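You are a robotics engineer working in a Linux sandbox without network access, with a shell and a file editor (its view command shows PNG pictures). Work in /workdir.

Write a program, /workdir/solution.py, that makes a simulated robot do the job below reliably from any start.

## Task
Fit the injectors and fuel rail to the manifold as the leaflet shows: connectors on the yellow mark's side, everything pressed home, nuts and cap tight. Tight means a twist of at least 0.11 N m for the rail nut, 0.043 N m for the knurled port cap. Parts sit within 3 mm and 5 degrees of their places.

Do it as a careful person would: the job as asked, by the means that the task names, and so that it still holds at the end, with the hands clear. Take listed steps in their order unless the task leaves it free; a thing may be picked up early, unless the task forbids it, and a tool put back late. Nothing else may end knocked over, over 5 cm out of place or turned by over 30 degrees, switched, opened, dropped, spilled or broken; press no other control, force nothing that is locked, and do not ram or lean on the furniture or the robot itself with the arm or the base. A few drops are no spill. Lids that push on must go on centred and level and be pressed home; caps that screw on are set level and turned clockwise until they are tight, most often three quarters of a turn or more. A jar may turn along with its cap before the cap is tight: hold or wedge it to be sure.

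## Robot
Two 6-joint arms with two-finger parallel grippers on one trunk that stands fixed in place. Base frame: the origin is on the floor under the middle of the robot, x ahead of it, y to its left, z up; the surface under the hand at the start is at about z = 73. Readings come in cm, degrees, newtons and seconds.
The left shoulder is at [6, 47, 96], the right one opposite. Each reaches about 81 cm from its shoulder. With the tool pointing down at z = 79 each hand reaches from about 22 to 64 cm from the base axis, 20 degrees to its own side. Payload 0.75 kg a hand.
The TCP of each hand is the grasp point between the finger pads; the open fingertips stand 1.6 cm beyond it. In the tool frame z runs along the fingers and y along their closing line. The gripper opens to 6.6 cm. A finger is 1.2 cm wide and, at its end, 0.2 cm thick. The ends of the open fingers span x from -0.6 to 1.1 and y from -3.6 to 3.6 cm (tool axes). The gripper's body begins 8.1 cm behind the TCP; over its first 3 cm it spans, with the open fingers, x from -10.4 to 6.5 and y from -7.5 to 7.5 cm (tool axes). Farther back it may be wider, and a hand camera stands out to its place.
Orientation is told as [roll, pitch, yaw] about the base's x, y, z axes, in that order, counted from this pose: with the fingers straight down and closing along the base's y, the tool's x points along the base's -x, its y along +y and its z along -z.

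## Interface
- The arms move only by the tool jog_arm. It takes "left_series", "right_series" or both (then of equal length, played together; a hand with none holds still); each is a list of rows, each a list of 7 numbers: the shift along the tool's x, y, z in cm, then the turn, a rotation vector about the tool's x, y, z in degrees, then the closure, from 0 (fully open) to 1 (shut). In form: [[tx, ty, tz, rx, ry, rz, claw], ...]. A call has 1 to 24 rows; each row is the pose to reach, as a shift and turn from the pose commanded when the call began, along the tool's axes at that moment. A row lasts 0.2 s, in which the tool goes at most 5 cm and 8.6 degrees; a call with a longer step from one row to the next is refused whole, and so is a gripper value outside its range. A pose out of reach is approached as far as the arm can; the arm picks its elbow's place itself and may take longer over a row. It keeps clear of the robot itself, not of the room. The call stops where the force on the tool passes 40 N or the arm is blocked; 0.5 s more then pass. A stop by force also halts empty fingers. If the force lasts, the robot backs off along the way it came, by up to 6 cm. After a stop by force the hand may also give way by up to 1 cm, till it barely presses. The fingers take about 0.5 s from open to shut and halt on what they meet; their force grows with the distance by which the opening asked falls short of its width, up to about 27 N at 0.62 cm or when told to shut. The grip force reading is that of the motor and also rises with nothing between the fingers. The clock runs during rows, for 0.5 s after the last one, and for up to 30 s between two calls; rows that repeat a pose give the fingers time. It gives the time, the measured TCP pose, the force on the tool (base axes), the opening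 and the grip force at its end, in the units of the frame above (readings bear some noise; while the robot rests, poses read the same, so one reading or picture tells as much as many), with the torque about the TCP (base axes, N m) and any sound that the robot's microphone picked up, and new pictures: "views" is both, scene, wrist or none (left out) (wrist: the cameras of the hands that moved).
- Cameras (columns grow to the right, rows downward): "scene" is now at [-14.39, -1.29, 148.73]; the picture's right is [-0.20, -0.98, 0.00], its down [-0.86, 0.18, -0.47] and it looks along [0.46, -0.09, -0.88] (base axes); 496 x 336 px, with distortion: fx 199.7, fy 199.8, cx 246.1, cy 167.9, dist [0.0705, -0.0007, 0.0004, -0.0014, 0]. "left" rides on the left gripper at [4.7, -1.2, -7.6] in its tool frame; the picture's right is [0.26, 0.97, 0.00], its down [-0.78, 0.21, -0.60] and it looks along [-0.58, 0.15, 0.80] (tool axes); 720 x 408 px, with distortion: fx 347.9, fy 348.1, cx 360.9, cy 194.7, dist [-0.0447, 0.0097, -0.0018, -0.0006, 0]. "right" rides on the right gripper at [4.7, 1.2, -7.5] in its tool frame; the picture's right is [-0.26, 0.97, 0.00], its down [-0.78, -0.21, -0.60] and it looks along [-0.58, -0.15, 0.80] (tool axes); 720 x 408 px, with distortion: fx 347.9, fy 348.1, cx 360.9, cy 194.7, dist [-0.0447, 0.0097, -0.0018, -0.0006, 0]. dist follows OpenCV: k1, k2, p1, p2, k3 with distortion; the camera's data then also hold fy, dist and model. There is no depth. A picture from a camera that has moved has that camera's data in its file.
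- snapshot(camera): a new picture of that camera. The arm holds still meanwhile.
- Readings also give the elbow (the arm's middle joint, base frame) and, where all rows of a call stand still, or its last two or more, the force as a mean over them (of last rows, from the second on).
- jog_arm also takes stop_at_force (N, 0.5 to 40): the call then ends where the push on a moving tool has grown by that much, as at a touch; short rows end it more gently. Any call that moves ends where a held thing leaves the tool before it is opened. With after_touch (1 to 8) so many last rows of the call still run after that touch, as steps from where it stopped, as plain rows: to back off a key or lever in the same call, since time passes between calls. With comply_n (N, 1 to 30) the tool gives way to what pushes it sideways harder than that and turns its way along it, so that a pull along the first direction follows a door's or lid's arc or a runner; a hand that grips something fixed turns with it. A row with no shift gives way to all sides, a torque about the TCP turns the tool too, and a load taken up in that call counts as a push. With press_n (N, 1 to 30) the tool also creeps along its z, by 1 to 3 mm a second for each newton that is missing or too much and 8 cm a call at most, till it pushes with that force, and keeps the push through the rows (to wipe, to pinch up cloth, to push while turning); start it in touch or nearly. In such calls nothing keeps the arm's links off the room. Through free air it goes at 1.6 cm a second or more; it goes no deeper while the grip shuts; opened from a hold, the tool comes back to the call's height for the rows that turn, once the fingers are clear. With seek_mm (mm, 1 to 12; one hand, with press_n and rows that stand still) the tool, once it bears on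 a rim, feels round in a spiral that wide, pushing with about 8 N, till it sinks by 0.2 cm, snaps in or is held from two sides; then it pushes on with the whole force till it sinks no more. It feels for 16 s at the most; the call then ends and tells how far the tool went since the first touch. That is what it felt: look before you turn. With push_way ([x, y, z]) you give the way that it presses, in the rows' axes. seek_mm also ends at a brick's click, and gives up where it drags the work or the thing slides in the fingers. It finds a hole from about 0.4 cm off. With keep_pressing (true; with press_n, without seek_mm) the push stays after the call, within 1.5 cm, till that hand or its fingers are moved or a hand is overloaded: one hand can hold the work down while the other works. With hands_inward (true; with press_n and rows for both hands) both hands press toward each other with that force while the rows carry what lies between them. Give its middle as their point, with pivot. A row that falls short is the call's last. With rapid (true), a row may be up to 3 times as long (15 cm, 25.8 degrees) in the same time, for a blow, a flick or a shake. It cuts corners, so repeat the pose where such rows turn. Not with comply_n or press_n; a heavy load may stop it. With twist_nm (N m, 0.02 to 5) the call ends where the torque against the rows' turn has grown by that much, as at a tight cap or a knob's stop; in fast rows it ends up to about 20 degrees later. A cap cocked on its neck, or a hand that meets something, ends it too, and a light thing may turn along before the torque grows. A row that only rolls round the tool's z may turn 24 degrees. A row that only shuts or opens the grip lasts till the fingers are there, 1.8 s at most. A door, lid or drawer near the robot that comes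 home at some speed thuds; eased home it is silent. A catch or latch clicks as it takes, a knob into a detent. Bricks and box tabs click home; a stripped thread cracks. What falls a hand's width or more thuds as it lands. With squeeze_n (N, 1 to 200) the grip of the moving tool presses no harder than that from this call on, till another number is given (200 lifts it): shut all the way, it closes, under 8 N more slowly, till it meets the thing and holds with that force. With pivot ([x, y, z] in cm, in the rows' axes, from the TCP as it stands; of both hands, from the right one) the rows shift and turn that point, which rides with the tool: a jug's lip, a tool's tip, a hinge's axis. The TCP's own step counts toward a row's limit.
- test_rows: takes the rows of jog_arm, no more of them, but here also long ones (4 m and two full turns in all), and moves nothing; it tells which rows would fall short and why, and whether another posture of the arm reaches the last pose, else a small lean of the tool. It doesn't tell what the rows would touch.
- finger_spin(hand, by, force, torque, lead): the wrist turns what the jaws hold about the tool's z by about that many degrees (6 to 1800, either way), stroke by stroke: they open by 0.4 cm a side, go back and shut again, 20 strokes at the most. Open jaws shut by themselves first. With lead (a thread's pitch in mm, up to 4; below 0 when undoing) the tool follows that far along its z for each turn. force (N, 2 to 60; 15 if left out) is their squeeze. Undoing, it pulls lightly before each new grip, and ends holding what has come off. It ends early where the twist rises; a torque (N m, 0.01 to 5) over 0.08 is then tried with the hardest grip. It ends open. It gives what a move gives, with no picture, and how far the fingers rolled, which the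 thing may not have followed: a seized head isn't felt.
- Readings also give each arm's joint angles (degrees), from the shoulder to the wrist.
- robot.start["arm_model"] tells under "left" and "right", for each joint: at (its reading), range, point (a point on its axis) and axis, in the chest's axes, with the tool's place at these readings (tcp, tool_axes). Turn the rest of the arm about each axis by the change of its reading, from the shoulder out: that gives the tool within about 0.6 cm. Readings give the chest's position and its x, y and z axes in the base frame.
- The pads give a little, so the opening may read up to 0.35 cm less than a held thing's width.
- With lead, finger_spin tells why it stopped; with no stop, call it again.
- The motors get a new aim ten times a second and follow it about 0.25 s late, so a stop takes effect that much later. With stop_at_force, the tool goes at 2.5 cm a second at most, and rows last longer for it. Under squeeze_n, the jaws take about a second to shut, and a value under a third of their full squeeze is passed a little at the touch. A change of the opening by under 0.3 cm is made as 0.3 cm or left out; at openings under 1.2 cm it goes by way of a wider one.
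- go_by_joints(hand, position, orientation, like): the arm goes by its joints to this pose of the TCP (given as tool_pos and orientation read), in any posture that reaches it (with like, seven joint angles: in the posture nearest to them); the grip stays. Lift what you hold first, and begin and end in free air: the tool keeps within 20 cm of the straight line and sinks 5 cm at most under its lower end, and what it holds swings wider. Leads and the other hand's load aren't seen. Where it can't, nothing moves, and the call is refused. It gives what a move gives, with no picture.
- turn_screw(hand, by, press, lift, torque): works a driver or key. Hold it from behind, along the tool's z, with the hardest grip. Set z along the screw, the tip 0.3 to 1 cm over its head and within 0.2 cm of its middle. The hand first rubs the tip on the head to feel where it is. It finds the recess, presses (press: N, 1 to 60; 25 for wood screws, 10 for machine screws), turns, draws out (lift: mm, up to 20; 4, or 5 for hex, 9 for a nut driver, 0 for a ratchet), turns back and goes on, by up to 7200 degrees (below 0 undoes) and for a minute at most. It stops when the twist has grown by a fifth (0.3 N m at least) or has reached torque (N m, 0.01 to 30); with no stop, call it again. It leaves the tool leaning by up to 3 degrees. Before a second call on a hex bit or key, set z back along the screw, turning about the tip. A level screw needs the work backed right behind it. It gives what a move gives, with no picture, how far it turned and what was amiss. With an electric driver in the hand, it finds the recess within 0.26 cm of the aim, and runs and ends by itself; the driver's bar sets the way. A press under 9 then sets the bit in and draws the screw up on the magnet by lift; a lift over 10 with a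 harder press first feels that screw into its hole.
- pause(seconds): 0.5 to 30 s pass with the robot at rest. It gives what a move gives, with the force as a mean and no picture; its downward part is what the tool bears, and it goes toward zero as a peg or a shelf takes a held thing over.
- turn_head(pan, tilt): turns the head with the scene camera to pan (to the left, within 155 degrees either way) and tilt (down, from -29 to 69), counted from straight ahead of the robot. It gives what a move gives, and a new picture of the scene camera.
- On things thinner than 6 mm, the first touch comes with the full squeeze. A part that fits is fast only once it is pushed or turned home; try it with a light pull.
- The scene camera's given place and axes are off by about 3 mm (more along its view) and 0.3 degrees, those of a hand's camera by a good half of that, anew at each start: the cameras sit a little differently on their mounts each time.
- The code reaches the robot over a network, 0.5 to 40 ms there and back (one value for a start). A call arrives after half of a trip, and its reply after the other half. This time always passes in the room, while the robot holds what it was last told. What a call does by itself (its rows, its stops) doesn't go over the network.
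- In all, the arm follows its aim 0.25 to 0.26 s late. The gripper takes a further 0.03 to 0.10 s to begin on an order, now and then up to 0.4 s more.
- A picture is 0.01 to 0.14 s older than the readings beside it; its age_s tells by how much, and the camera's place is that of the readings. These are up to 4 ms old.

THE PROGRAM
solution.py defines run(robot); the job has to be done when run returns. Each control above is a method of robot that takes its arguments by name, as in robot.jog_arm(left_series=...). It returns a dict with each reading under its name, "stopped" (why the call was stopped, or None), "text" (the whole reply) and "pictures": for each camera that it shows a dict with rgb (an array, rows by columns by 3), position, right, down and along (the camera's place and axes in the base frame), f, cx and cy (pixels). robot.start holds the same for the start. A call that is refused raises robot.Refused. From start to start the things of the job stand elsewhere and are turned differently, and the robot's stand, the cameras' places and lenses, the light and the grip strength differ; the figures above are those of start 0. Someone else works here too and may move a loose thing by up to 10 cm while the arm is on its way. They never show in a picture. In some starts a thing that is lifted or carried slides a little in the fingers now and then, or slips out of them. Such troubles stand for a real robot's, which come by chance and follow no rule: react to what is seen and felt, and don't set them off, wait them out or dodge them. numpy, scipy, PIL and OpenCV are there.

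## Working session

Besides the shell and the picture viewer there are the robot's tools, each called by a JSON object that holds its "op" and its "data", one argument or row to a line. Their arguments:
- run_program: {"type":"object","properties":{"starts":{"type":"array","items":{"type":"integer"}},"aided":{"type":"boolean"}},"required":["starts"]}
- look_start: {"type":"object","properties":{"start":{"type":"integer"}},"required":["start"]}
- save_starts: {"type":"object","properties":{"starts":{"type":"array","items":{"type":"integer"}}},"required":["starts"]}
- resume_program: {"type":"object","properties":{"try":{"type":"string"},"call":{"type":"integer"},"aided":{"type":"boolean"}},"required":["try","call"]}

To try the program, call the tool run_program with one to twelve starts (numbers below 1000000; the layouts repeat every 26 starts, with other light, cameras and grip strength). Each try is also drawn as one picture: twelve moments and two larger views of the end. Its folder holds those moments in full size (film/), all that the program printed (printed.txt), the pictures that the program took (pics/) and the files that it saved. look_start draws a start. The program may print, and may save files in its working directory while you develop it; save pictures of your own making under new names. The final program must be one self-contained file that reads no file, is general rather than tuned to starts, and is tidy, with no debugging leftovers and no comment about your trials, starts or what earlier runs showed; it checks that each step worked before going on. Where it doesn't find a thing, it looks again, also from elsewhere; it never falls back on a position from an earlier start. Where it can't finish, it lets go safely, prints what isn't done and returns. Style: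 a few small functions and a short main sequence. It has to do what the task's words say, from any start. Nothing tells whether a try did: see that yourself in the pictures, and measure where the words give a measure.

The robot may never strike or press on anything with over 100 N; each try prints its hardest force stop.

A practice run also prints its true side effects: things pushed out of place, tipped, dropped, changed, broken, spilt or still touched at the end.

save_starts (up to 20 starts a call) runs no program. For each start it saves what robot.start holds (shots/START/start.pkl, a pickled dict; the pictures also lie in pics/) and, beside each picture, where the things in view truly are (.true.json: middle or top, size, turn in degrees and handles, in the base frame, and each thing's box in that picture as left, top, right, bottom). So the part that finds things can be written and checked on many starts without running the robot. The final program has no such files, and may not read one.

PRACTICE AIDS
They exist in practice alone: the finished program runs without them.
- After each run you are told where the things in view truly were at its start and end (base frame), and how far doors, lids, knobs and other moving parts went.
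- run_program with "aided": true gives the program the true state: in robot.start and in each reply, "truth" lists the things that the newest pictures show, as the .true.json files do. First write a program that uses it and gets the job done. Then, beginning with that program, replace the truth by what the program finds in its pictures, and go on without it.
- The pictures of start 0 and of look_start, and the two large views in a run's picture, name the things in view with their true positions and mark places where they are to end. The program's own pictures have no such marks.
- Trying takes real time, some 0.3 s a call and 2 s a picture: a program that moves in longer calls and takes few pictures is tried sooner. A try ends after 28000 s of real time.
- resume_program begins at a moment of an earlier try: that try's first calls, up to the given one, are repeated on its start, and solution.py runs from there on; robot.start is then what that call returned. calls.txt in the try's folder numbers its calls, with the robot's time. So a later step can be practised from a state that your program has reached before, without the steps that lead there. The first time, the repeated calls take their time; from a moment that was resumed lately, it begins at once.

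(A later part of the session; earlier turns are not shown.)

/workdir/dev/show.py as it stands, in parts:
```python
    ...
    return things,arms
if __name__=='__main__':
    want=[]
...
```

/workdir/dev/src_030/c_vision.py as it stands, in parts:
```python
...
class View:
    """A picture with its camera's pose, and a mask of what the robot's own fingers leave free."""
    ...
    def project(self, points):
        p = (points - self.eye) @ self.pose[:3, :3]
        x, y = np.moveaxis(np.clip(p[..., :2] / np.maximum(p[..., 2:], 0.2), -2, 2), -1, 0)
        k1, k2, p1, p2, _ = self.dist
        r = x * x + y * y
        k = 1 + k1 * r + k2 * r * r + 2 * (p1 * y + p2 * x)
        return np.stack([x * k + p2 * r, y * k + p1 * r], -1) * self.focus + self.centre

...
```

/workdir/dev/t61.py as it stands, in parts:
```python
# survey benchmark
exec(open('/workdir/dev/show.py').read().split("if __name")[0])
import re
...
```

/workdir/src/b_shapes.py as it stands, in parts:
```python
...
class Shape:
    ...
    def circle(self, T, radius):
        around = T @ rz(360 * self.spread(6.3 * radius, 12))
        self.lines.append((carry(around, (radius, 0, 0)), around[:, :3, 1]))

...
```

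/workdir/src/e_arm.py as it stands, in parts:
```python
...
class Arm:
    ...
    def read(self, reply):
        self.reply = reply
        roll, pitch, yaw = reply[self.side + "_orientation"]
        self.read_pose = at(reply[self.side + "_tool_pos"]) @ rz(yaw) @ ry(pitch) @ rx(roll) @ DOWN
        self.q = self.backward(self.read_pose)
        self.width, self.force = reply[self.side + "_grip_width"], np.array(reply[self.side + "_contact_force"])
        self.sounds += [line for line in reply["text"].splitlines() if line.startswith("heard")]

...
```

{"op": "run_program", "data": {
  "starts": [1,2,4,5,8,9,13,15,17,18,22,24],
  "aided": true
}}

```text
start 1: the program ran to its end; ended at 2673 s after 1441 calls; force stops 4, the hardest at 45 N; side effects: none; picture: runs/032_start1/film.png
truly, at the start (base frame, cm): orange injector seal middle [37.0, 18.9, 73.5], turned -4.0 degrees; orange injector seal middle [62.6, 33.9, 73.5], turned 52.0 degrees; orange injector seal middle [43.2, 47.0, 73.5], turned 120.0 degrees; rail spacer middle [50.8, -35.3, 74.2], turned -143.0 degrees; rail spacer middle [31.6, -24.3, 74.2], turned 178.0 degrees; red fuel rail middle [35.0, -1.1, 75.3], turned 92.0 degrees; tested injector middle [39.2, 35.0, 73.9], turned -4.0 degrees; tested injector middle [62.7, 8.9, 73.9], turned 54.0 degrees; tested injector middle [68.9, 29.7, 73.9], turned -175.0 degrees; tested injector middle [62.7, 20.3, 73.9], turned 89.0 degrees; rail nut middle [45.5, -24.8, 73.5], turned 132.0 degrees; rail nut middle [47.7, -30.7, 73.5], turned 147.0 degrees; pressure regulator middle [45.2, 45.5, 75.1], turned 127.0 degrees; knurled port cap middle [45.9, -18.5, 73.8], turned 14.0 degrees; drilled board middle [53.0, 32.5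, 74.2], turned -90.0 degrees
truly, at the end (base frame, cm): orange injector seal middle [46.5, -4.0, 77.4], turned 105.0 degrees; orange injector seal middle [46.5, 12.0, 77.4], turned 44.0 degrees; orange injector seal middle [46.5, -12.0, 77.3], turned 110.0 degrees; rail spacer middle [50.8, -35.3, 74.2], turned -143.0 degrees; rail spacer middle [31.6, -24.3, 74.2], turned 178.0 degrees; red fuel rail middle [35.0, -1.1, 75.3], turned 92.0 degrees; tested injector middle [50.9, -5.4, 78.2], turned -116.0 degrees; tested injector middle [45.5, 12.0, 79.6], turned -90.0 degrees; tested injector middle [45.5, -4.0, 79.6], turned -92.0 degrees; tested injector middle [45.5, 4.0, 79.6], turned -91.0 degrees; rail nut middle [45.5, -24.8, 73.5], turned 132.0 degrees; rail nut middle [47.7, -30.7, 73.5], turned 147.0 degrees; pressure regulator middle [46.0, 45.0, 75.0], turned -43.0 degrees; knurled port cap middle [45.9, -18.5, 73.8], turned 14.0 degrees; drilled board middle [53.0, 32.5, 74.2], turned -90.0 degrees
Trouble: the seal is not down on its seat
Trouble: the injector is no longer where it was
Trouble: the fingers missed the injector
Trouble: the injector is no longer where it was
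Trouble: the injector is no longer where it was
Trouble: the fingers missed the injector
Trouble: the injector is no longer where it was
Trouble: no loose injector was found
Trouble: the injector is no longer where it was
Trouble: there is no way to get hold of the injector
Trouble: no loose injector was found
Trouble: no loose injector was found
Not fitted: injector, spacer, spacer, rail, nut, nut, regulator, cap

start 2: the program ran to its end; ended at 2690 s after 1667 calls; force stops 0; side effects: none; picture: runs/032_start2/film.png
truly, at the start (base frame, cm): orange injector seal middle [31.0, 11.5, 73.5], turned -48.0 degrees; orange injector seal middle [62.4, 20.4, 73.5], turned -122.0 degrees; orange injector seal middle [72.8, 34.6, 73.5], turned -98.0 degrees; orange injector seal middle [43.1, 20.9, 73.5], turned 72.0 degrees; rail spacer middle [66.7, -27.3, 74.2], turned 27.0 degrees; rail spacer middle [45.1, -35.8, 74.2], turned -26.0 degrees; red fuel rail middle [38.4, -13.0, 75.3], turned -68.0 degrees; tested injector middle [36.2, 18.1, 73.9], turned -110.0 degrees; tested injector middle [43.4, 28.6, 73.9], turned 34.0 degrees; tested injector middle [62.1, 12.7, 73.9], turned 85.0 degrees; tested injector middle [40.5, 42.7, 73.9], turned -175.0 degrees; rail nut middle [61.3, -29.3, 73.5], turned 34.0 degrees; rail nut middle [33.4, -38.8, 73.5], turned 131.0 degrees; pressure regulator middle [62.1, -5.2, 75.1], turned -178.0 degrees; knurled port cap middle [38.5, -36.1, 73.8], turned 151.0 degrees; drilled board middle [53.0, 27.5, 74.2], turned -90.0 degrees
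truly, at the end (base frame, cm): rail spacer middle [50.7, 3.0, 83.3], turned 62.0 degrees; red fuel rail middle [48.6, -4.1, 84.2], turned -90.0 degrees; tested injector middle [45.5, -1.0, 79.6], turned -89.0 degrees; tested injector middle [45.5, 6.9, 79.6], turned -87.0 degrees; tested injector middle [45.5, -17.1, 79.6], turned -88.0 degrees; tested injector middle [45.5, -9.1, 79.6], turned -88.0 degrees; rail nut middle [50.7, 3.0, 85.5], turned 43.0 degrees; pressure regulator middle [46.4, -19.3, 87.7], turned 164.0 degrees; knurled port cap middle [46.5, 9.3, 86.3], turned 134.0 degrees
Trouble: the injector is no longer where it was
All parts are fitted.

start 4: the program ran to its end; ended at 2424 s after 1537 calls; force stops 2, the hardest at 49 N; side effects: none; picture: runs/032_start4/film.png
truly, at the start (base frame, cm): orange injector seal middle [28.3, 37.3, 73.5], turned -31.0 degrees; orange injector seal middle [56.1, 33.5, 73.5], turned -63.0 degrees; orange injector seal middle [36.9, 37.3, 73.5], turned 31.0 degrees; rail spacer middle [23.8, -17.1, 74.2], turned -42.0 degrees; rail spacer middle [28.4, -35.4, 74.2], turned 46.0 degrees; red fuel rail middle [30.4, 5.1, 75.3], turned 75.0 degrees; tested injector middle [40.3, 43.8, 73.9], turned -76.0 degrees; tested injector middle [55.0, 42.9, 73.9], turned 160.0 degrees; tested injector middle [36.4, 27.4, 73.9], turned -145.0 degrees; tested injector middle [47.6, 9.9, 74.7], turned 88.0 degrees; rail nut middle [41.2, -41.3, 73.5], turned -67.0 degrees; rail nut middle [28.4, -27.8, 73.5], turned -111.0 degrees; pressure regulator middle [43.4, 16.9, 75.1], turned 113.0 degrees; knurled port cap middle [34.6, -36.7, 73.8], turned -164.0 degrees; drilled board middle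 [48.8, 26.5, 74.2], turned -89.0 degrees; leaflet middle [72.8, -17.7, 86.3], turned -85.0 degrees
truly, at the end (base frame, cm): rail spacer middle [45.7, 3.0, 83.3], turned 107.0 degrees; red fuel rail middle [43.6, -4.1, 84.2], turned -90.0 degrees; tested injector middle [40.5, -9.0, 79.6], turned -93.0 degrees; tested injector middle [40.5, -17.0, 79.6], turned -90.0 degrees; tested injector middle [40.5, 7.0, 79.6], turned -89.0 degrees; tested injector middle [40.5, -1.1, 79.6], turned -87.0 degrees; rail nut middle [45.7, 3.0, 85.5], turned -166.0 degrees; pressure regulator middle [41.5, -19.3, 87.7], turned 156.0 degrees; knurled port cap middle [41.5, 9.3, 86.3], turned 64.0 degrees
Trouble: the injector does not snap home
All parts are fitted.

start 5: the program ran to its end; ended at 1232 s after 743 calls; force stops 0; side effects: w seal on the floor; picture: runs/032_start5/film.png
truly, at the start (base frame, cm): orange injector seal middle [42.4, 23.6, 73.5], turned 44.0 degrees; orange injector seal middle [71.9, 30.9, 73.5], turned 177.0 degrees; orange injector seal middle [54.3, 40.6, 73.5], turned 4.0 degrees; orange injector seal middle [51.3, 34.4, 73.5], turned 105.0 degrees; rail spacer middle [53.7, -25.3, 74.2], turned 88.0 degrees; rail spacer middle [72.1, -22.0, 74.2], turned 13.0 degrees; red fuel rail middle [43.2, -17.9, 75.3], turned -97.0 degrees; tested injector middle [46.3, 16.7, 73.9], turned -165.0 degrees; tested injector middle [45.8, 30.7, 73.9], turned 163.0 degrees; tested injector middle [56.6, 28.7, 73.9], turned -129.0 degrees; tested injector middle [44.3, 40.1, 73.9], turned -48.0 degrees; rail nut middle [62.7, -23.1, 73.5], turned -167.0 degrees; pressure regulator middle [67.9, 18.3, 75.1], turned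 0.0 degrees; knurled port cap middle [67.8, -24.2, 73.8], turned -154.0 degrees
truly, at the end (base frame, cm): rail spacer middle [53.7, -25.3, 74.2], turned 88.0 degrees; red fuel rail middle [43.2, -17.9, 75.3], turned -97.0 degrees; tested injector middle [46.3, 16.7, 73.9], turned -165.0 degrees; tested injector middle [45.8, 30.7, 73.9], turned 163.0 degrees; tested injector middle [56.6, 28.7, 73.9], turned -129.0 degrees; tested injector middle [44.3, 40.1, 73.9], turned -48.0 degrees; rail nut middle [50.3, -42.3, 73.5], turned -105.0 degrees; pressure regulator middle [67.9, 18.3, 75.1], turned 0.0 degrees
Trouble: no loose seal was found
Trouble: no loose seal was found
Trouble: no loose seal was found
Trouble: no loose seal was found
Trouble: no loose seal was found
Trouble: no loose seal was found
Trouble: no loose seal was found
Not fitted: seal, seal, injector, injector, injector, injector, spacer, spacer, rail, nut, nut, regulator, cap

start 8: the program ran to its end; ended at 716 s after 429 calls; force stops 0; side effects: none; picture: runs/032_start8/film.png
truly, at the start (base frame, cm): orange injector seal middle [34.2, 14.3, 73.5], turned 27.0 degrees; orange injector seal middle [45.6, 23.0, 73.5], turned 158.0 degrees; orange injector seal middle [58.7, 10.6, 73.5], turned 68.0 degrees; rail spacer middle [32.8, -37.1, 74.2], turned 31.0 degrees; rail spacer middle [31.1, -49.4, 74.2], turned -16.0 degrees; red fuel rail middle [27.1, -8.7, 75.3], turned 78.0 degrees; tested injector middle [63.6, -6.8, 73.9], turned -26.0 degrees; tested injector middle [39.0, -1.2, 73.9], turned 91.0 degrees; tested injector middle [58.3, -17.3, 73.9], turned -18.0 degrees; tested injector middle [55.7, -2.2, 73.9], turned 146.0 degrees;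 rail nut middle [27.6, -35.3, 73.5], turned 8.0 degrees; pressure regulator middle [53.2, 15.4, 75.1], turned 71.0 degrees; knurled port cap middle [38.0, -56.2, 73.8], turned 83.0 degrees; drilled board middle [48.0, 7.5, 74.2], turned -90.0 degrees
truly, at the end (base frame, cm): orange injector seal middle [41.5, -21.1, 77.3], turned 116.0 degrees; orange injector seal middle [66.4, 5.2, 73.9], turned 45.0 degrees; rail spacer middle [32.8, -37.1, 74.2], turned 31.0 degrees; rail spacer middle [31.1, -49.4, 74.2], turned -16.0 degrees; red fuel rail middle [27.1, -8.7, 75.3], turned 78.0 degrees; tested injector middle [63.6, -6.8, 73.9], turned -26.0 degrees; tested injector middle [39.0, -1.2, 73.9], turned 91.0 degrees; tested injector middle [58.3, -17.3, 73.9], turned -18.0 degrees; tested injector middle [55.7, -2.2, 73.9], turned 146.0 degrees; pressure regulator middle [53.2, 15.4, 75.1], turned 71.0 degrees; knurled port cap middle [38.0, -56.2, 73.8], turned 83.0 degrees
Trouble: the fingers missed the seal
Trouble: there is no way to get hold of the seal
Trouble: there is no way to get hold of the seal
Trouble: there is no way to get hold of the seal
Trouble: there is no way to get hold of the seal
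Trouble: there is no way to get hold of the seal
Trouble: there is no way to get hold of the seal
Trouble: there is no way to get hold of the seal
Not fitted: seal, injector, injector, injector, injector, spacer, spacer, rail, nut, nut, regulator, cap

start 9: the program ran to its end; ended at 1635 s after 939 calls; force stops 1, the hardest at 40 N; side effects: w seal on the floor; picture: runs/032_start9/film.png
truly, at the start (base frame, cm): orange injector seal middle [51.6, 14.1, 73.5], turned 138.0 degrees; orange injector seal middle [52.0, 19.0, 73.5], turned -12.0 degrees; orange injector seal middle [42.4, 11.5, 73.5], turned 117.0 degrees; orange injector seal middle [56.7, 14.3, 73.5], turned 55.0 degrees; rail spacer middle [48.4, -14.8, 74.2], turned -157.0 degrees; rail spacer middle [48.3, -44.2, 74.2], turned -6.0 degrees; red fuel rail middle [42.4, -10.8, 75.3], turned -90.0 degrees; tested injector middle [53.6, 8.1, 73.9], turned 71.0 degrees; tested injector middle [74.3, 27.3, 73.9], turned 146.0 degrees; tested injector middle [50.5, 25.2, 73.9], turned 83.0 degrees; tested injector middle [69.8, 36.1, 73.9], turned 162.0 degrees; rail nut middle [41.5, -38.3, 73.5], turned 122.0 degrees; rail nut middle [62.1, -37.4, 73.5], turned -53.0 degrees; pressure regulator middle [50.0, 37.6, 75.1], turned 168.0 degrees; knurled port cap middle [57.2, -27.9, 73.8], turned -130.0 degrees
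truly, at the end (base frame, cm): orange injector seal middle [56.5, -6.1, 77.4], turned 150.0 degrees; orange injector seal middle [27.3, -1.2, 0.5], turned -118.0 degrees; orange injector seal middle [56.5, 2.0, 77.3], turned 21.0 degrees; rail spacer middle [48.4, -14.8, 74.2], turned -157.0 degrees; rail spacer middle [48.3, -44.2, 74.2], turned -6.0 degrees; red fuel rail middle [42.4, -10.8, 75.3], turned -90.0 degrees; tested injector middle [53.6, 8.1, 73.9], turned 71.0 degrees; tested injector middle [74.3, 27.3, 73.9], turned 146.0 degrees; tested injector middle [50.5, 25.2, 73.9], turned 83.0 degrees; tested injector middle [69.8, 36.1, 73.9], turned 162.0 degrees; rail nut middle [62.1, -37.4, 73.5], turned -53.0 degrees; pressure regulator middle [50.0, 37.6, 75.1], turned 168.0 degrees; knurled port cap middle [57.2, -27.9, 73.8], turned -130.0 degrees
Trouble: no loose seal was found
Trouble: no loose seal was found
Trouble: no loose seal was found
Trouble: no loose seal was found
Trouble: no loose seal was found
Trouble: no loose seal was found
Trouble: no loose seal was found
Not fitted: seal, injector, injector, injector, injector, spacer, spacer, rail, nut, nut, regulator, cap

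start 13: the program ran to its end; ended at 2561 s after 1600 calls; force stops 0; side effects: none; picture: runs/032_start13/film.png
truly, at the start (base frame, cm): orange injector seal middle [55.3, 19.0, 73.5], turned 106.0 degrees; orange injector seal middle [27.4, 0.0, 73.5], turned 120.0 degrees; orange injector seal middle [54.1, 1.4, 73.5], turned 72.0 degrees; orange injector seal middle [29.7, 6.2, 73.5], turned -22.0 degrees; rail spacer middle [35.9, -22.2, 74.2], turned -13.0 degrees; rail spacer middle [30.0, -49.9, 74.2], turned 80.0 degrees; red fuel rail middle [29.8, -24.1, 75.3], turned -90.0 degrees; tested injector middle [41.2, 9.2, 74.1], turned -64.0 degrees; tested injector middle [46.4, -8.3, 74.5], turned 94.0 degrees; tested injector middle [55.0, 26.2, 73.9], turned 90.0 degrees; tested injector middle [37.5, 12.1, 73.8], turned 78.0 degrees; rail nut middle [23.6, -32.8, 73.5], turned 21.0 degrees; pressure regulator middle [37.1, -1.3, 75.1], turned 126.0 degrees; knurled port cap middle [35.3, -49.8, 73.8], turned -116.0 degrees; drilled board middle [48.0, 7.5, 74.2], turned -90.0 degrees
truly, at the end (base frame, cm): orange injector seal middle [41.5, -37.0, 77.3], turned -44.0 degrees; orange injector seal middle [41.5, -13.0, 77.4], turned -79.0 degrees; orange injector seal middle [41.5, -21.0, 77.4], turned -61.0 degrees; orange injector seal middle [41.5, -29.0, 77.4], turned -157.0 degrees; rail spacer middle [45.7, -17.0, 83.3], turned 30.0 degrees; red fuel rail middle [43.6, -24.1, 84.2], turned -90.0 degrees; tested injector middle [40.5, -21.0, 79.6], turned -88.0 degrees; tested injector middle [40.5, -13.0, 79.6], turned -88.0 degrees; tested injector middle [40.5, -37.0, 79.6], turned -88.0 degrees; tested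 injector middle [40.5, -29.0, 79.6], turned -89.0 degrees; rail nut middle [45.7, -17.0, 85.5], turned 171.0 degrees; pressure regulator middle [41.5, -39.3, 87.7], turned -23.0 degrees
Trouble: the injector slipped from the fingers
Trouble: the nut slipped from the fingers
Trouble: the regulator slipped from the fingers
All parts are fitted.

start 15: the program ran to its end; ended at 1486 s after 870 calls; force stops 0; side effects: none; picture: runs/032_start15/film.png
truly, at the start (base frame, cm): orange injector seal middle [55.2, 22.9, 73.5], turned 60.0 degrees; orange injector seal middle [57.7, 49.2, 73.5], turned 24.0 degrees; orange injector seal middle [44.2, 16.8, 73.5], turned -160.0 degrees; orange injector seal middle [54.7, 38.7, 73.5], turned 71.0 degrees; rail spacer middle [46.8, -35.7, 74.2], turned -43.0 degrees; red fuel rail middle [43.7, -3.1, 75.3], turned -92.0 degrees; tested injector middle [45.0, 42.6, 73.9], turned 100.0 degrees; tested injector middle [53.2, 31.8, 73.9], turned -85.0 degrees; tested injector middle [65.5, 50.3, 73.9], turned 130.0 degrees; tested injector middle [48.3, 23.3, 73.9], turned -115.0 degrees; rail nut middle [37.0, -22.1, 73.5], turned -41.0 degrees; pressure regulator middle [70.0, 27.3, 75.1], turned -147.0 degrees; knurled port cap middle [52.2, -11.9, 73.8], turned 146.0 degrees; drilled board middle [63.0, 32.5, 74.2], turned -90.0 degrees
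truly, at the end (base frame, cm): orange injector seal middle [56.5, 12.0, 77.4], turned 121.0 degrees; rail spacer middle [67.9, -42.3, 74.2], turned 13.0 degrees; rail spacer middle [46.8, -35.7, 74.2], turned -43.0 degrees; red fuel rail middle [43.7, -3.1, 75.3], turned -92.0 degrees; tested injector middle [45.0, 42.6, 73.9], turned 100.0 degrees; tested injector middle [53.2, 31.8, 73.9], turned -85.0 degrees; tested injector middle [65.5, 50.3, 73.9], turned 130.0 degrees; tested injector middle [48.3, 23.3, 73.9], turned -115.0 degrees; rail nut middle [37.0, -22.1, 73.5], turned -41.0 degrees; rail nut middle [47.2, -31.7, 73.5], turned 5.0 degrees; pressure regulator middle [70.0, 27.3, 75.1], turned -147.0 degrees; knurled port cap middle [52.2, -11.9, 73.8], turned 146.0 degrees
Trouble: no loose seal was found
Trouble: no loose seal was found
Trouble: no loose seal was found
Trouble: no loose seal was found
Trouble: no loose seal was found
Trouble: no loose seal was found
Trouble: no loose seal was found
Not fitted: seal, injector, injector, injector, injector, spacer, spacer, rail, nut, nut, regulator, cap

start 17: the program ran to its end; ended at 2883 s after 1390 calls; force stops 1, the hardest at 40 N; side effects: none; picture: runs/032_start17/film.png
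truly, at the start (base frame, cm): orange injector seal middle [53.6, 12.5, 73.5], turned -17.0 degrees; orange injector seal middle [24.9, 50.3, 73.5], turned 141.0 degrees; orange injector seal middle [32.4, 23.7, 73.5], turned 93.0 degrees; orange injector seal middle [37.0, 44.5, 73.5], turned -155.0 degrees; rail spacer middle [55.0, -11.7, 74.2], turned -96.0 degrees; rail spacer middle [40.2, -24.7, 74.2], turned 26.0 degrees; red fuel rail middle [23.5, -3.8, 75.3], turned 87.0 degrees; tested injector middle [57.4, 27.2, 73.9], turned -103.0 degrees; tested injector middle [48.8, 51.8, 73.9], turned 123.0 degrees; tested injector middle [28.5, 33.7, 73.9], turned 62.0 degrees; tested injector middle [32.5, -3.1, 74.2], turned 162.0 degrees; rail nut middle [42.4, -33.7, 73.5], turned -7.0 degrees; rail nut middle [35.1, -37.6, 73.5], turned -28.0 degrees; pressure regulator middle [35.6, 23.1, 75.1], turned 4.0 degrees; knurled port cap middle [39.7, -18.1, 73.8], turned 140.0 degrees; drilled board middle [43.0, 32.5, 74.2], turned -90.0 degrees
truly, at the end (base frame, cm): orange injector seal middle [36.5, 4.0, 77.3], turned 10.0 degrees; orange injector seal middle [36.5, -12.0, 77.4], turned -41.0 degrees; orange injector seal middle [36.5, -4.0, 77.4], turned -154.0 degrees; orange injector seal middle [36.5, 12.0, 77.4], turned 6.0 degrees; rail spacer middle [55.0, -11.7, 74.2], turned -96.0 degrees; rail spacer middle [40.2, -24.7, 74.2], turned 26.0 degrees; red fuel rail middle [23.5, -3.8, 75.3], turned 87.0 degrees; tested injector middle [35.5, -4.0, 79.6], turned -90.0 degrees; tested injector middle [35.5, 12.0, 79.6], turned -90.0 degrees; tested injector middle [38.9, 6.8, 76.9], turned -120.0 degrees; tested injector middle [35.9, 3.2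, 79.6], turned -34.0 degrees; rail nut middle [35.1, -37.6, 73.5], turned -28.0 degrees; pressure regulator middle [36.1, 22.2, 75.1], turned -57.0 degrees; knurled port cap middle [39.7, -18.1, 73.8], turned 140.0 degrees; drilled board middle [43.0, 32.5, 74.2], turned -90.0 degrees
Trouble: the injector does not turn to the yellow mark's side
Trouble: no loose injector was found
Trouble: no loose injector was found
Trouble: there is no way to get hold of the injector
Trouble: no loose injector was found
Trouble: no loose injector was found
Trouble: no loose injector was found
Trouble: there is no way to get hold of the injector
Not fitted: injector, spacer, spacer, rail, nut, nut, regulator, cap

start 18: the program ran to its end; ended at 1775 s after 1147 calls; force stops 0; side effects: w injector on the floor; picture: runs/032_start18/film.png
truly, at the start (base frame, cm): orange injector seal middle [38.9, 15.6, 73.5], turned -135.0 degrees; orange injector seal middle [46.1, 23.9, 73.5], turned -44.0 degrees; orange injector seal middle [44.6, 30.4, 73.5], turned -112.0 degrees; orange injector seal middle [40.8, 3.6, 73.5], turned -154.0 degrees; rail spacer middle [38.4, 8.7, 74.2], turned -156.0 degrees; rail spacer middle [42.5, -20.5, 74.2], turned -100.0 degrees; red fuel rail middle [34.3, -12.4, 75.3], turned -89.0 degrees; tested injector middle [33.9, 33.4, 73.9], turned 158.0 degrees; tested injector middle [31.2, 12.1, 73.9], turned 9.0 degrees; tested injector middle [31.3, 22.9, 73.9], turned 178.0 degrees; tested injector middle [55.9, 18.0, 74.1], turned 82.0 degrees; rail nut middle [53.5, -26.5, 73.5], turned 79.0 degrees; pressure regulator middle [46.0, 36.5, 75.1], turned -150.0 degrees; knurled port cap middle [60.2, -4.3, 73.8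], turned -179.0 degrees; drilled board middle [53.0, 32.5, 74.2], turned -90.0 degrees
truly, at the end (base frame, cm): orange injector seal middle [46.5, -4.0, 77.4], turned 154.0 degrees; orange injector seal middle [46.5, 11.9, 77.3], turned 170.0 degrees; orange injector seal middle [46.5, -12.0, 77.3], turned 130.0 degrees; rail spacer middle [38.4, 8.7, 74.2], turned -156.0 degrees; rail spacer middle [42.5, -20.5, 74.2], turned -100.0 degrees; red fuel rail middle [34.3, -12.4, 75.3], turned -89.0 degrees; tested injector middle [45.5, 11.9, 79.6], turned -88.0 degrees; tested injector middle [45.5, 4.0, 79.6], turned -89.0 degrees; tested injector middle [45.5, -4.0, 79.6], turned -91.0 degrees; tested injector middle [58.0, 7.9, 0.9], turned -24.0 degrees; pressure regulator middle [46.0, 36.5, 75.1], turned -150.0 degrees; knurled port cap middle [60.2, -4.3, 73.8], turned -179.0 degrees
Trouble: there is no way to get hold of the cap
Trouble: there is no way to get hold of the cap
Trouble: there is no way to get hold of the cap
Trouble: there is no way to get hold of the cap
Trouble: there is no way to get hold of the cap
Trouble: there is no way to get hold of the cap
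Trouble: there is no way to get hold of the cap
Trouble: no loose injector was found
Trouble: no loose injector was found
Trouble: no loose injector was found
Trouble: no loose injector was found
Trouble: no loose injector was found
Trouble: no loose injector was found
Trouble: no loose injector was found
Not fitted: injector, spacer, spacer, rail, nut, nut, regulator, cap

start 22: the program ran to its end; ended at 2503 s after 1572 calls; force stops 0; side effects: none; picture: runs/032_start22/film.png
truly, at the start (base frame, cm): orange injector seal middle [33.5, 18.5, 73.5], turned -29.0 degrees; orange injector seal middle [63.7, 31.0, 73.5], turned 113.0 degrees; orange injector seal middle [36.6, 24.0, 73.5], turned -154.0 degrees; orange injector seal middle [63.0, 18.0, 73.5], turned -165.0 degrees; rail spacer middle [30.9, -27.3, 74.2], turned -131.0 degrees; rail spacer middle [41.6, -30.3, 74.2], turned 55.0 degrees; red fuel rail middle [29.5, -4.1, 75.3], turned -89.0 degrees; tested injector middle [52.2, 30.0, 77.1], turned -119.0 degrees; tested injector middle [58.5, 43.5, 73.9], turned 40.0 degrees; tested injector middle [35.5, 3.3, 73.9], turned -38.0 degrees; tested injector middle [29.1, 34.3, 73.9], turned 111.0 degrees; rail nut middle [52.3, -28.1, 73.5], turned -103.0 degrees; rail nut middle [53.0, -24.3, 73.5], turned -97.0 degrees; pressure regulator middle [43.5, 14.9, 75.1], turned -172.0 degrees; knurled port cap middle [58.6, -18.0, 73.8], turned -172.0 degrees; drilled board middle [49.6, 28.2, 74.2], turned -92.0 degrees
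truly, at the end (base frame, cm): red fuel rail middle [43.6, -4.1, 84.2], turned -90.0 degrees; tested injector middle [40.5, 6.9, 79.6], turned -84.0 degrees; tested injector middle [40.5, -17.0, 79.6], turned -89.0 degrees; tested injector middle [40.5, -1.0, 79.6], turned -87.0 degrees; tested injector middle [40.5, -9.1, 79.6], turned -82.0 degrees; rail nut middle [45.7, 3.0, 85.5], turned -100.0 degrees; pressure regulator middle [41.5, -19.3, 87.7], turned 151.0 degrees; knurled port cap middle [41.5, 9.3, 86.3], turned -67.0 degrees
Trouble: the seal is no longer where it was
Trouble: the cap does not catch its thread
All parts are fitted.

start 24: the program ran to its end; ended at 2264 s after 1453 calls; force stops 0; side effects: none; picture: runs/032_start24/film.png
truly, at the start (base frame, cm): orange injector seal middle [54.6, 24.1, 73.5], turned 166.0 degrees; orange injector seal middle [57.5, -19.2, 73.5], turned 97.0 degrees; orange injector seal middle [25.3, -28.0, 73.5], turned 135.0 degrees; orange injector seal middle [42.7, -5.1, 73.5], turned 79.0 degrees; rail spacer middle [30.4, -48.1, 74.2], turned -50.0 degrees; rail spacer middle [43.1, -45.1, 74.2], turned -78.0 degrees; red fuel rail middle [38.1, -24.9, 75.3], turned -95.0 degrees; tested injector middle [36.9, 6.1, 73.9], turned -22.0 degrees; tested injector middle [37.6, 18.3, 73.9], turned -35.0 degrees; tested injector middle [29.2, 16.8, 73.9], turned -27.0 degrees; tested injector middle [61.8, -4.8, 73.9], turned 29.0 degrees; rail nut middle [37.1, -47.1, 73.5], turned -46.0 degrees; rail nut middle [56.7, -25.9, 73.5], turned -158.0 degrees; pressure regulator middle [38.5, -3.4, 75.1], turned 101.0 degrees; knurled port cap middle [45.9, -59.2, 73.8], turned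 -177.0 degrees; drilled board middle [48.0, 7.5, 74.2], turned -90.0 degrees
truly, at the end (base frame, cm): orange injector seal middle [41.5, -21.1, 77.4], turned 67.0 degrees; orange injector seal middle [41.5, -29.1, 77.4], turned -95.0 degrees; red fuel rail middle [43.7, -24.1, 84.2], turned -90.0 degrees; tested injector middle [40.5, -13.0, 79.6], turned -89.0 degrees; tested injector middle [40.5, -37.0, 79.6], turned -90.0 degrees; tested injector middle [40.5, -29.0, 79.6], turned -90.0 degrees; tested injector middle [40.5, -21.0, 79.6], turned -92.0 degrees; pressure regulator middle [41.5, -39.3, 87.7], turned 150.0 degrees
All parts are fitted.
```

```bash
cd /workdir; cp -r src dev/src_032; cat dev/n.sh; grep -vE "settle|find (rail|board|reg|spacer|nut|cap)" runs/032_start5/notes.txt | cut -c1-210 | head -90
```

```text
#!/bin/bash
# n.sh run from to [pattern]
awk -v a=$2 -v b=$3 '{c=substr($1,2)+0; if(c>=a&&c<=b) print}' /workdir/runs/$1/notes.txt | grep -v "] settle\|] manifold" | grep -E "${4:-.}" | cut -c1-210
[3] overview [56.99  0.26 72.99] 0.67 [78.    4.06 73.01] 4.35 0.79
[39] left 9 [-0.16  0.39 -0.46  0.18  2.29 -2.03 -0.04  0.2  -0.04  1.2   0.47  0.25]
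[102] right 9 [ 0.25  0.25 -0.28 -1.36  0.69  0.8  -0.16  0.13  0.06  0.6   0.52  0.26]
[127] find injector missing 0 [0.38 0.41 0.36 0.39]
[127] find seal missing 0 [0.47 0.48 0.53 0.49]
[127] CHECKPOINT before nut cpu 101
[127] CHECKPOINT before seal cpu 101
[134] inspect seal [0.62] [42.87 23.98 73.07] 0.04 | true [42.4, 23.6] z [73.0, 74.1] tilt 0 yaw 44 mine-true [0.5 0.4 0.1]
[134] plan seal left direct cost 0.0 2.7 pitch 37.5 top True hold w1.85s0
[137] hover 0.78 0.76 [-0.01  0.    0.06] [-0.75  0.19 -0.  ]
[140] hover 0.75 0.76 [-0.    0.04  0.07] [-0.24  0.13 -0.  ]
[143] shut 1.75 3.1 [ 0.03 -0.27  0.1 ] [0.18 0.09 0.09]
[146] in hand 0.95 [-0.1  -0.01 -0.08] [ 0.25  1.38 -0.02]
[146]    in hand 2 | true [42.8, 23.6] z [76.3, 77.4] tilt 0 yaw 44 mine-true [0.5 0.4 0.1]
[149] in hand 0.85 [-0.01 -0.   -0.05] [-0.21 -0.33 -0.19]
[149]    in hand 2 | true [56.5, -3.9] z [79.3, 80.5] tilt 3 yaw 63 mine-true [ 0.4  0.4 -0.1]
[149] manifold 0.63 [-0.08  0.02 -0.14] [-0.04 -0.16  0.06]
[154] in hand 0.85 [-0.    0.01  0.01] [ 0.36 -0.1  -0.  ]
[154]    in hand 0 | true [56.5, -4.0] z [78.1, 79.3] tilt 2 yaw 64 mine-true [ 0.4  0.3 -0.1]
[154] manifold 0.6 [-0.1   0.06 -0.17] [-0.05 -0.16  0.07]
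[158] in hand 0.87 [ 0.01 -0.    0.01] [-0.18 -0.31  0.01]
[158]    in hand 1 | true [56.6, -4.0] z [77.3, 78.5] tilt 2 yaw 64 mine-true [ 0.4  0.4 -0. ]
[158] lowered [0.09 0.03 0.74] [-9.3  7.5  4.3]
[167] manifold 0.54 [-0.01  0.03  0.04] [-0.16  0.16 -0.02]
[182] push 5.7 [ 1.  7. 13. 15. 17. 23. 25. 28.] [0.27 0.44 0.49 0.53 0.59 0.63 0.73 0.76] [ 0.05 -0.04] [12.5 10.5 34.1]
[183] pressed -0.22 tilt 39.78
[186] DONE seal | true [56.5, -4.1] z [76.8, 77.9] tilt 0 yaw 65 mine-true [ 0.5  0.4 -0. ]
[186] CHECKPOINT before seal cpu 104
[194] inspect seal [0.54] [51.83 34.72 73.03] 0.02 | true [51.3, 34.4] z [73.0, 74.1] tilt 0 yaw 105 mine-true [0.5 0.3 0.1]
[194] plan seal left direct cost 0.0 1.82 pitch 30.0 top True hold w1.85s0
[198] hover 0.78 0.74 [-0.01  0.07  0.12] [-0.5   0.16  0.  ]
[201] hover 0.77 0.74 [-0.01 -0.    0.09] [-0.99  0.42 -0.  ]
[204] shut 1.67 4.6 [-0.02 -0.14  0.03] [ 0.14 -0.01 -0.12]
[207] in hand 0.96 [-0.02 -0.02 -0.21] [-0.06  1.48 -0.27]
[207]    in hand 3 | true [51.5, 34.4] z [76.2, 77.3] tilt 1 yaw 105 mine-true [ 0.5  0.4 -0. ]
[210] in hand 0.89 [-0.01 -0.    0.05] [ 0.2  -0.48  0.  ]
[210]    in hand 1 | true [56.6, 4.2] z [79.8, 81.1] tilt 4 yaw 119 mine-true [ 0.4  0.4 -0.1]
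[210] manifold 0.65 [-0.07  0.05 -0.15] [-0.19 -0.34  0.15]
[215] in hand 0.85 [-0.   -0.01  0.01] [-0.07 -0.91  0.02]
[215]    in hand 1 | true [56.5, 4.0] z [77.9, 79.2] tilt 3 yaw 119 mine-true [ 0.4  0.4 -0.1]
[215] manifold 0.62 [-0.08  0.05 -0.18] [-0.11 -0.32  0.07]
[220] in hand 0.85 [0.   0.01 0.01] [ 0.04 -1.06  0.  ]
[220]    in hand 1 | true [56.5, 4.0] z [77.2, 78.4] tilt 2 yaw 119 mine-true [ 0.4  0.3 -0. ]
[220] lowered [-0.02  0.01  0.67] [-3.   1.8  7.1]
[223] travel room 0.93 0.73
[226] manifold 0.63 [-0.06  0.01 -0.15] [-0.2  -0.35  0.18]
[241] push 6.0 [ 5. 11. 16. 18. 23. 25. 24. 30.] [0.29 0.55 0.6  0.63 0.66 0.69 0.78 0.84] [-0.    0.08] [ 3.5 -5.3 35.6]
[242] pressed -0.19 tilt 32.35
[245] DONE seal | true [56.5, 4.0] z [76.8, 77.9] tilt 0 yaw 119 mine-true [ 0.5  0.3 -0. ]
[245] CHECKPOINT before seal cpu 107
[252] inspect seal [0.57] [72.37 31.2  72.99] 0.02 | true [71.9, 30.9] z [73.0, 74.1] tilt 0 yaw 177 mine-true [0.5 0.3 0. ]
[252] plan seal left relay cost 0.3 4.55 pitch 37.5 top True hold w1.85s0
[257] hover 0.76 0.75 [-0.04  0.01  0.04] [-0.14 -0.55 -0.  ]
[260] hover 0.75 0.77 [ 0.02 -0.02  0.01] [-0.29 -0.43 -0.  ]
[263] shut 1.67 4.6 [0.18 0.02 0.01] [-0.23  0.17 -0.3 ]
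[266] in hand 0.89 [-0.04  0.01 -0.23] [ 0.3  -0.98 -0.24]
[266]    in hand 1 | true [71.8, 30.8] z [75.8, 76.9] tilt 0 yaw 176 mine-true [ 0.5  0.3 -0.2]
[270] in hand 0.85 [-0.01 -0.01 -0.  ] [ 0.23 -0.51 -0.  ]
[270]    in hand 1 | true [27.6, 7.4] z [75.7, 76.9] tilt 2 yaw 52 mine-true [ 0.4  0.4 -0.1]
[275]    ! jog_arm heard: thud, thud, thud
[284] inspect seal [0. 0. 0.] [28.09  7.53 73.01] 0.0 | true [56.5, 4.0] z [76.8, 77.9] tilt 0 yaw 119 mine-true [-28.7   3.4  -3.8]
[299] inspect seal [0.55] [54.84 40.97 72.97] 0.03 | true [54.3, 40.6] z [73.0, 74.1] tilt 0 yaw 4 mine-true [0.5 0.4 0. ]
[299] plan seal left relay cost 0.0 4.55 pitch 15.0 top False hold w1.85s0
[302] hover 0.7 0.89 [-0.01  0.04  0.06] [ 0.76 -0.4  -0.  ]
[305] hover 0.67 0.91 [-0.01  0.02 -0.02] [ 0.95 -0.62 -0.  ]
[309] shut 1.67 3.9 [-0.12 -0.02  0.06] [ 0.07 -0.46  0.15]
[312] SLID 0.92 [ 0.29  0.01 -0.18] [ 0.73  3.71 -0.25]
[312]    in hand 2 | true [54.4, 40.6] z [76.1, 77.2] tilt 0 yaw 3 mine-true [ 0.7  0.5 -0.1]
[316] SLID 0.97 [ 0.06  0.04 -0.35] [-0.39 -1.44  0.76]
[316]    in hand 2 | true [30.5, -0.9] z [75.0, 76.2] tilt 1 yaw -67 mine-true [ 0.7  0.2 -0.3]
[321]    ! jog_arm heard: thud
[330] inspect seal [0.01 0.03 0.03] [31.47 -0.42 73.6 ] 51.55 | true [56.5, -4.1] z [76.8, 77.9] tilt 0 yaw 65 mine-true [-25.4   3.   -3.8]
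[399] find seal missing 2 [0.01 0.01]
[399] TROUBLE no loose seal was found
[399] CHECKPOINT trouble cpu 122
[459] find seal missing 2 [0.   0.02]
[459] TROUBLE no loose seal was found
[459] CHECKPOINT trouble cpu 127
[520] find seal missing 2 [-1. -1.]
[520] TROUBLE no loose seal was found
[520] CHECKPOINT trouble cpu 130
[576] find seal missing 2 [ 0.   -1.    0.02  0.03 -1.    0.02]
[576] TROUBLE no loose seal was found
[576] CHECKPOINT trouble cpu 137
[632] find seal missing 2 [-1. -0. -1. -0.]
[632] TROUBLE no loose seal was found
[632] CHECKPOINT trouble cpu 144
[685] find seal missing 2 [-1.    0.02  0.05  0.05]
[685] TROUBLE no loose seal was found
[685] CHECKPOINT trouble cpu 151
```

```bash
cd /workdir; cat > dev/t78.py <<'EOF'
exec(open('/workdir/dev/show.py').read().split("if __name")[0])
ims=[]
for s in (5,9,17,18,8,1):
    f=sorted(glob.glob(f'runs/032_start{s}/pics/*scene.png'))[-1];j=json.load(open(f[:-3]+'json'));j['rgb']=cv2.imread(f)[...,::-1].copy();j.setdefault('f',j.get('fx'))
    v=View(j);im=v.rgb.copy()
    for x,y in product(range(20,100,10),range(-70,71,10)):
        cv2.circle(im,tuple(v.project(np.array([[x,y,73.]]))[0].astype(int)),1,(255,255*(y!=0),0),-1)
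    cv2.putText(im,str(s)+' '+f[-13:],(2,14),0,0.5,(255,255,0),1);ims.append(im)
cv2.imwrite('v/o.jpg',np.vstack([np.hstack(ims[:3]),np.hstack(ims[3:])])[...,::-1],[1,88])
EOF
python3 dev/t78.py
```

```text
(no output)
```

View /workdir/v/o.jpg

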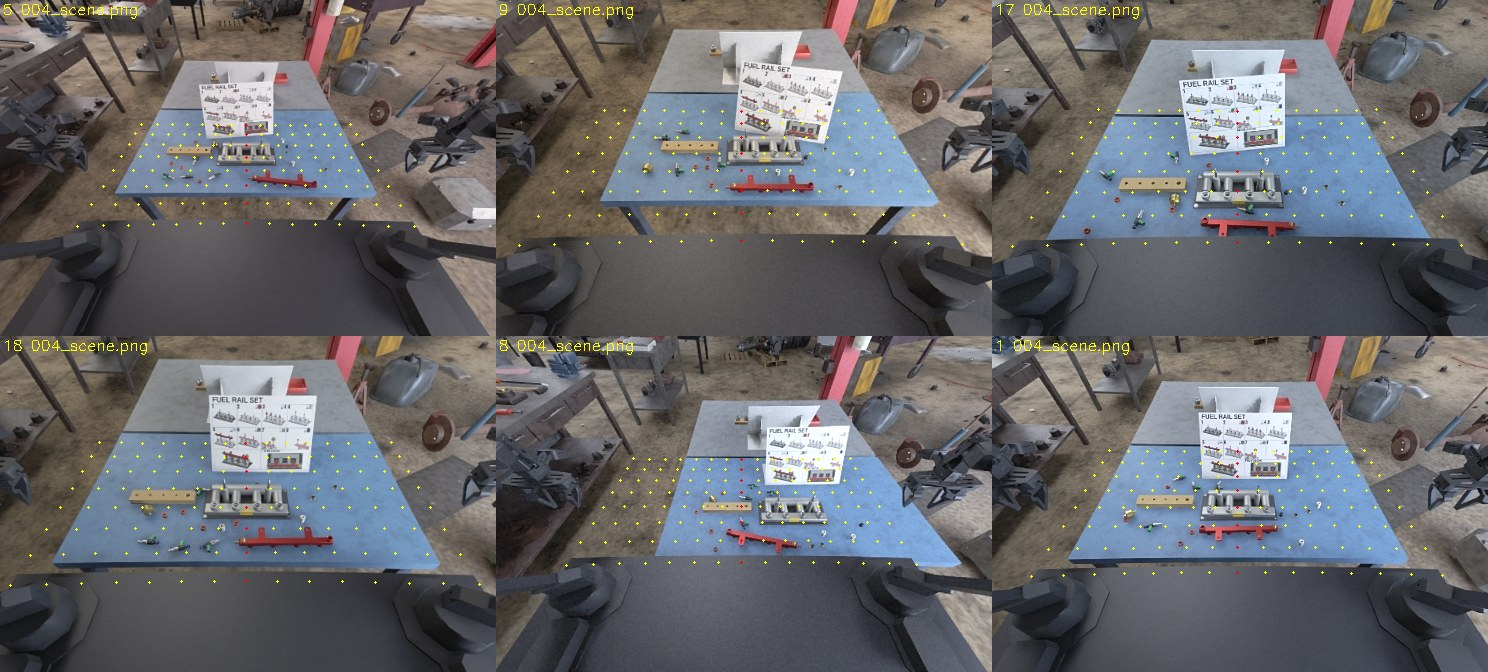

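```bash
cd /workdir; for s in 9 15 18; do echo == $s; grep -B6 -A3 "thud" runs/032_start$s/notes.txt | grep -v "] settle"| cut -c1-200 | head -24; done; echo; echo == 8; grep -vE "] settle|] manifold|find (rail|board|reg|spacer|nut|cap)" runs/032_start8/notes.txt | cut -c1-210 | tail -n +38 | head -60
```

```text
== 9
[327] shut 1.71 3.9 [-0.12  0.03 -0.03] [ 0.01 -0.11 -0.16]
[330] in hand 0.97 [ 0.13  0.02 -0.21] [ 0.17 -0.76  0.16]
[330]    in hand 2 | true [52.0, 19.0] z [75.9, 77.1] tilt 0 yaw -12 mine-true [-0.3  0.5 -0.2]
[333] in hand 1.02 [ 0.01  0.   -0.03] [-0.07  0.19  0.  ]
[333]    in hand 1 | true [27.2, -1.0] z [75.8, 77.0] tilt 3 yaw -118 mine-true [-0.2  0.  -0.1]
[337]    ! jog_arm heard: thud, thud, thud
[346] inspect seal [0. 0. 0.] [26.49 -1.02 73.01] 0.01 | true [56.5, 2.0] z [76.8, 77.9] tilt 0 yaw 21 mine-true [-29.6  -3.2  -3.8]
[355] find seal missing 0 [-1.    0.    0.19 -1.    0.01  0.22]
[362] inspect seal [ 0.  0. -0.] [46.26 -3.72 73.93] 90.06 | true [56.5, -6.1] z [76.8, 78.1] tilt 6 yaw 150 mine-true [-10.7   2.   -3.5]
== 15
[345] shut 1.71 3.5 [-0.17  0.1   0.05] [-0.08 -0.27  0.11]
[348] SLID 0.92 [ 0.07  0.01 -0.19] [ 0.31 -6.34 -0.13]
[348]    in hand 7 | true [57.7, 49.3] z [76.0, 77.1] tilt 0 yaw 25 mine-true [-0.5  0.1 -0.1]
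[352] in hand 0.91 [ 0.    0.   -0.03] [ 0.34 -0.98  0.01]
[352]    in hand 2 | true [29.7, 0.4] z [75.1, 76.6] tilt 8 yaw -18 mine-true [-0.4 -0.2 -0.2]
[358]    ! jog_arm heard: thud, thud
[359]    ! jog_arm heard: thud
[367] inspect seal [0. 0. 0.] [28.95 -0.67 73.  ] 0.01 | true [56.4, -4.0] z [76.8, 78.1] tilt 6 yaw 82 mine-true [-27.3   3.7  -3.9]
[376] find seal missing 1 [ 0.06 -1.    0.1  -1.  ]
[457] find seal missing 1 [ 0.04 -1.    0.03  0.04  0.   -1.    0.02  0.06]
== 18
[427] shut 0.79 32.9 [ 0.07 -0.14  0.05] [ 0.1   0.42 -0.16]
[430] in hand 0.83 [ 0.03 -0.    0.01] [-0.44  1.43  0.51]
[430]    in hand 102 | true [55.8, 18.1] z [75.4, 78.2] tilt 99 yaw 77 mine-true [ 1.2 -0.1 -0.2]
[435] in hand 0.87 [-0.01 -0.   -0.03] [-0.09 -0.08  0.72]
[435]    in hand 90 | true [26.2, 3.6] z [75.6, 77.8] tilt 88 yaw 157 mine-true [ 1.  -0.2 -0. ]
[440]    ! jog_arm heard: thud
[449] inspect injector [0.1  0.08 0.1 ] [25.57  4.72 74.71] 49.03 | true [31.2, 12.1] z [73.0, 74.7] tilt 90 yaw 9 mine-true [-4.2 -9.  -0.1]
[464] inspect injector [0.46] [34.72  9.45 73.89] 89.01 | true [31.2, 12.1] z [73.0, 74.7] tilt 90 yaw 9 mine-true [1.4 0.5 0.1]
[464] plan injector left direct cost 1.09 1.91 pitch 52.5 top True hold w1.25s0

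== 8
[248] in hand 0.92 [-0.04  0.02 -0.09] [-0.34 -0.62  0.01]
[248]    in hand 2 | true [25.2, 11.6] z [75.8, 76.9] tilt 0 yaw -103 mine-true [ 0.6 -0.   0.1]
[252] in hand 0.86 [-0.    0.01 -0.06] [-0.08 -0.57 -0.06]
[252]    in hand 2 | true [41.5, -20.6] z [80.5, 81.6] tilt 1 yaw 117 mine-true [ 0.7 -0.   0. ]
[256] in hand 0.85 [0.   0.01 0.02] [-0.04  0.89 -0.13]
[256]    in hand 1 | true [41.5, -21.0] z [78.2, 79.4] tilt 1 yaw 117 mine-true [0.7 0.1 0. ]
[260] in hand 0.84 [ 0.01 -0.    0.1 ] [-0.17 -0.04 -0.  ]
[260]    in hand 0 | true [41.5, -21.1] z [77.2, 78.4] tilt 2 yaw 117 mine-true [0.7 0.1 0.1]
[260] lowered [-0.05 -0.06  0.66] [-0.6 -0.9  6.8]
[279] push 6.0 [ 6. 10. 15. 18. 21. 25. 28.] [0.34 0.54 0.6  0.66 0.7  0.73 0.75] [0.02 0.07] [ 2.8  0.3 33.9]
[280] pressed -0.15 tilt 24.16
[283] DONE seal | true [41.5, -21.1] z [76.8, 77.9] tilt 0 yaw 116 mine-true [0.7 0.1 0. ]
[283] CHECKPOINT before seal cpu 76
[291] inspect seal [0.54] [45.9  23.14 72.93] 0.33 | true [45.6, 23.0] z [73.0, 74.1] tilt 0 yaw 158 mine-true [ 0.3  0.1 -0. ]
[291] plan seal left relay cost 0.0 4.55 pitch 7.5 top False hold w1.85s0
[295] hover 0.75 0.83 [-0.01  0.03  0.01] [ 0.93 -0.13  0.  ]
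[298] hover 0.73 0.85 [-0.    0.02 -0.03] [ 0.78 -0.07  0.  ]
[301] shut 1.7 4.3 [ 0.04 -0.03  0.09] [-0.04 -0.08  0.14]
[304] in hand 0.92 [ 0.12  0.01 -0.19] [-0.2  -0.67  0.  ]
[304]    in hand 3 | true [45.5, 23.1] z [76.0, 77.1] tilt 0 yaw 158 mine-true [ 0.4  0.3 -0.3]
[308] in hand 0.91 [ 0.11  0.02 -0.07] [0.12 5.51 0.05]
[308]    in hand 6 | true [27.2, 8.5] z [75.8, 77.0] tilt 4 yaw -113 mine-true [ 0.2  0.  -0.2]
[321] inspect seal [0.56] [27.66  8.22 73.12] 0.51 | true [27.2, 8.2] z [73.0, 74.1] tilt 0 yaw -113 mine-true [0.5 0.  0.2]
[321] plan seal right direct cost 0.0 1.55 pitch 22.5 top True hold w1.85s0
[326] hover 0.75 0.7 [0.18 0.01 0.18] [0.85 0.38 0.01]
[329] hover 0.78 0.73 [0.   0.   0.03] [0.61 0.35 0.01]
[333] shut 1.72 4.5 [-0.    0.    0.03] [-0.22  0.17 -0.31]
[336] in hand 0.9 [-0.02  0.02 -0.13] [-0.4  -0.85 -0.05]
[336]    in hand 1 | true [27.2, 8.1] z [75.9, 77.0] tilt 0 yaw -113 mine-true [0.7 0.  0.1]
[340] in hand 0.83 [ 0.03 -0.02 -0.27] [ 0.19 -0.37 -0.04]
[340]    in hand 1 | true [41.3, -28.8] z [80.0, 81.1] tilt 2 yaw 25 mine-true [ 0.8  0.  -0.2]
[344] in hand 0.84 [-0.    0.01  0.01] [-0.09  0.37 -0.01]
[344]    in hand 1 | true [41.4, -28.9] z [78.2, 79.4] tilt 1 yaw 25 mine-true [ 0.8  0.1 -0.2]
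[349] in hand 0.84 [-0.04 -0.01  0.07] [-0.35 -0.2   0.02]
[349]    in hand 1 | true [41.5, -29.0] z [77.2, 78.4] tilt 1 yaw 25 mine-true [ 0.7  0.  -0.1]
[349] lowered [-0.06 -0.06  0.5 ] [1.4 0.8 6. ]
[364] push 6.0 [ 4. 13. 20. 23. 29.] [0.25 0.5  0.55 0.6  0.64] [0.1  0.07] [ 8.3  4.8 34.9]
[365] pressed -0.05 tilt 23.65
[368] DONE seal | true [41.5, -29.0] z [76.7, 78.4] tilt 14 yaw 24 mine-true [ 0.8  0.  -0.3]
[368] CHECKPOINT before seal cpu 81
[376] inspect seal [-0. -0. -0.] [59.46 11.15 73.  ] 0.0 | true [66.4, 5.2] z [72.8, 75.1] tilt 90 yaw 45 mine-true [-7.3  5.7 -0.4]
[385] find seal missing 0 [0.34]
[391] inspect seal [0.41] [66.42  5.83 73.73] 89.29 | true [66.4, 5.2] z [72.8, 75.1] tilt 90 yaw 45 mine-true [ 0.4  0.2 -0.2]
[391] TROUBLE there is no way to get hold of the seal
[391] CHECKPOINT trouble cpu 87
[397] inspect seal [0.37] [66.38  5.82 73.74] 90.18 | true [66.4, 5.2] z [72.8, 75.1] tilt 90 yaw 45 mine-true [ 0.4  0.2 -0.2]
[397] TROUBLE there is no way to get hold of the seal
[397] CHECKPOINT trouble cpu 89
[403] inspect seal [0.39] [66.42  5.83 73.73] 89.75 | true [66.4, 5.2] z [72.8, 75.1] tilt 90 yaw 45 mine-true [ 0.4  0.3 -0.2]
[403] TROUBLE there is no way to get hold of the seal
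[403] CHECKPOINT trouble cpu 90
[409] inspect seal [0.37] [66.39  5.83 73.75] 89.9 | true [66.4, 5.2] z [72.8, 75.1] tilt 90 yaw 45 mine-true [ 0.4  0.3 -0.1]
[409] TROUBLE there is no way to get hold of the seal
[409] CHECKPOINT trouble cpu 92
[415] inspect seal [0.38] [66.4   5.82 73.72] 89.44 | true [66.4, 5.2] z [72.8, 75.1] tilt 90 yaw 45 mine-true [ 0.4  0.2 -0.2]
[415] TROUBLE there is no way to get hold of the seal
[415] CHECKPOINT trouble cpu 94
[421] inspect seal [0.41] [66.4   5.82 73.7 ] 89.6 | true [66.4, 5.2] z [72.8, 75.1] tilt 90 yaw 45 mine-true [ 0.4  0.2 -0.2]
[421] TROUBLE there is no way to get hold of the seal
[421] CHECKPOINT trouble cpu 96
```

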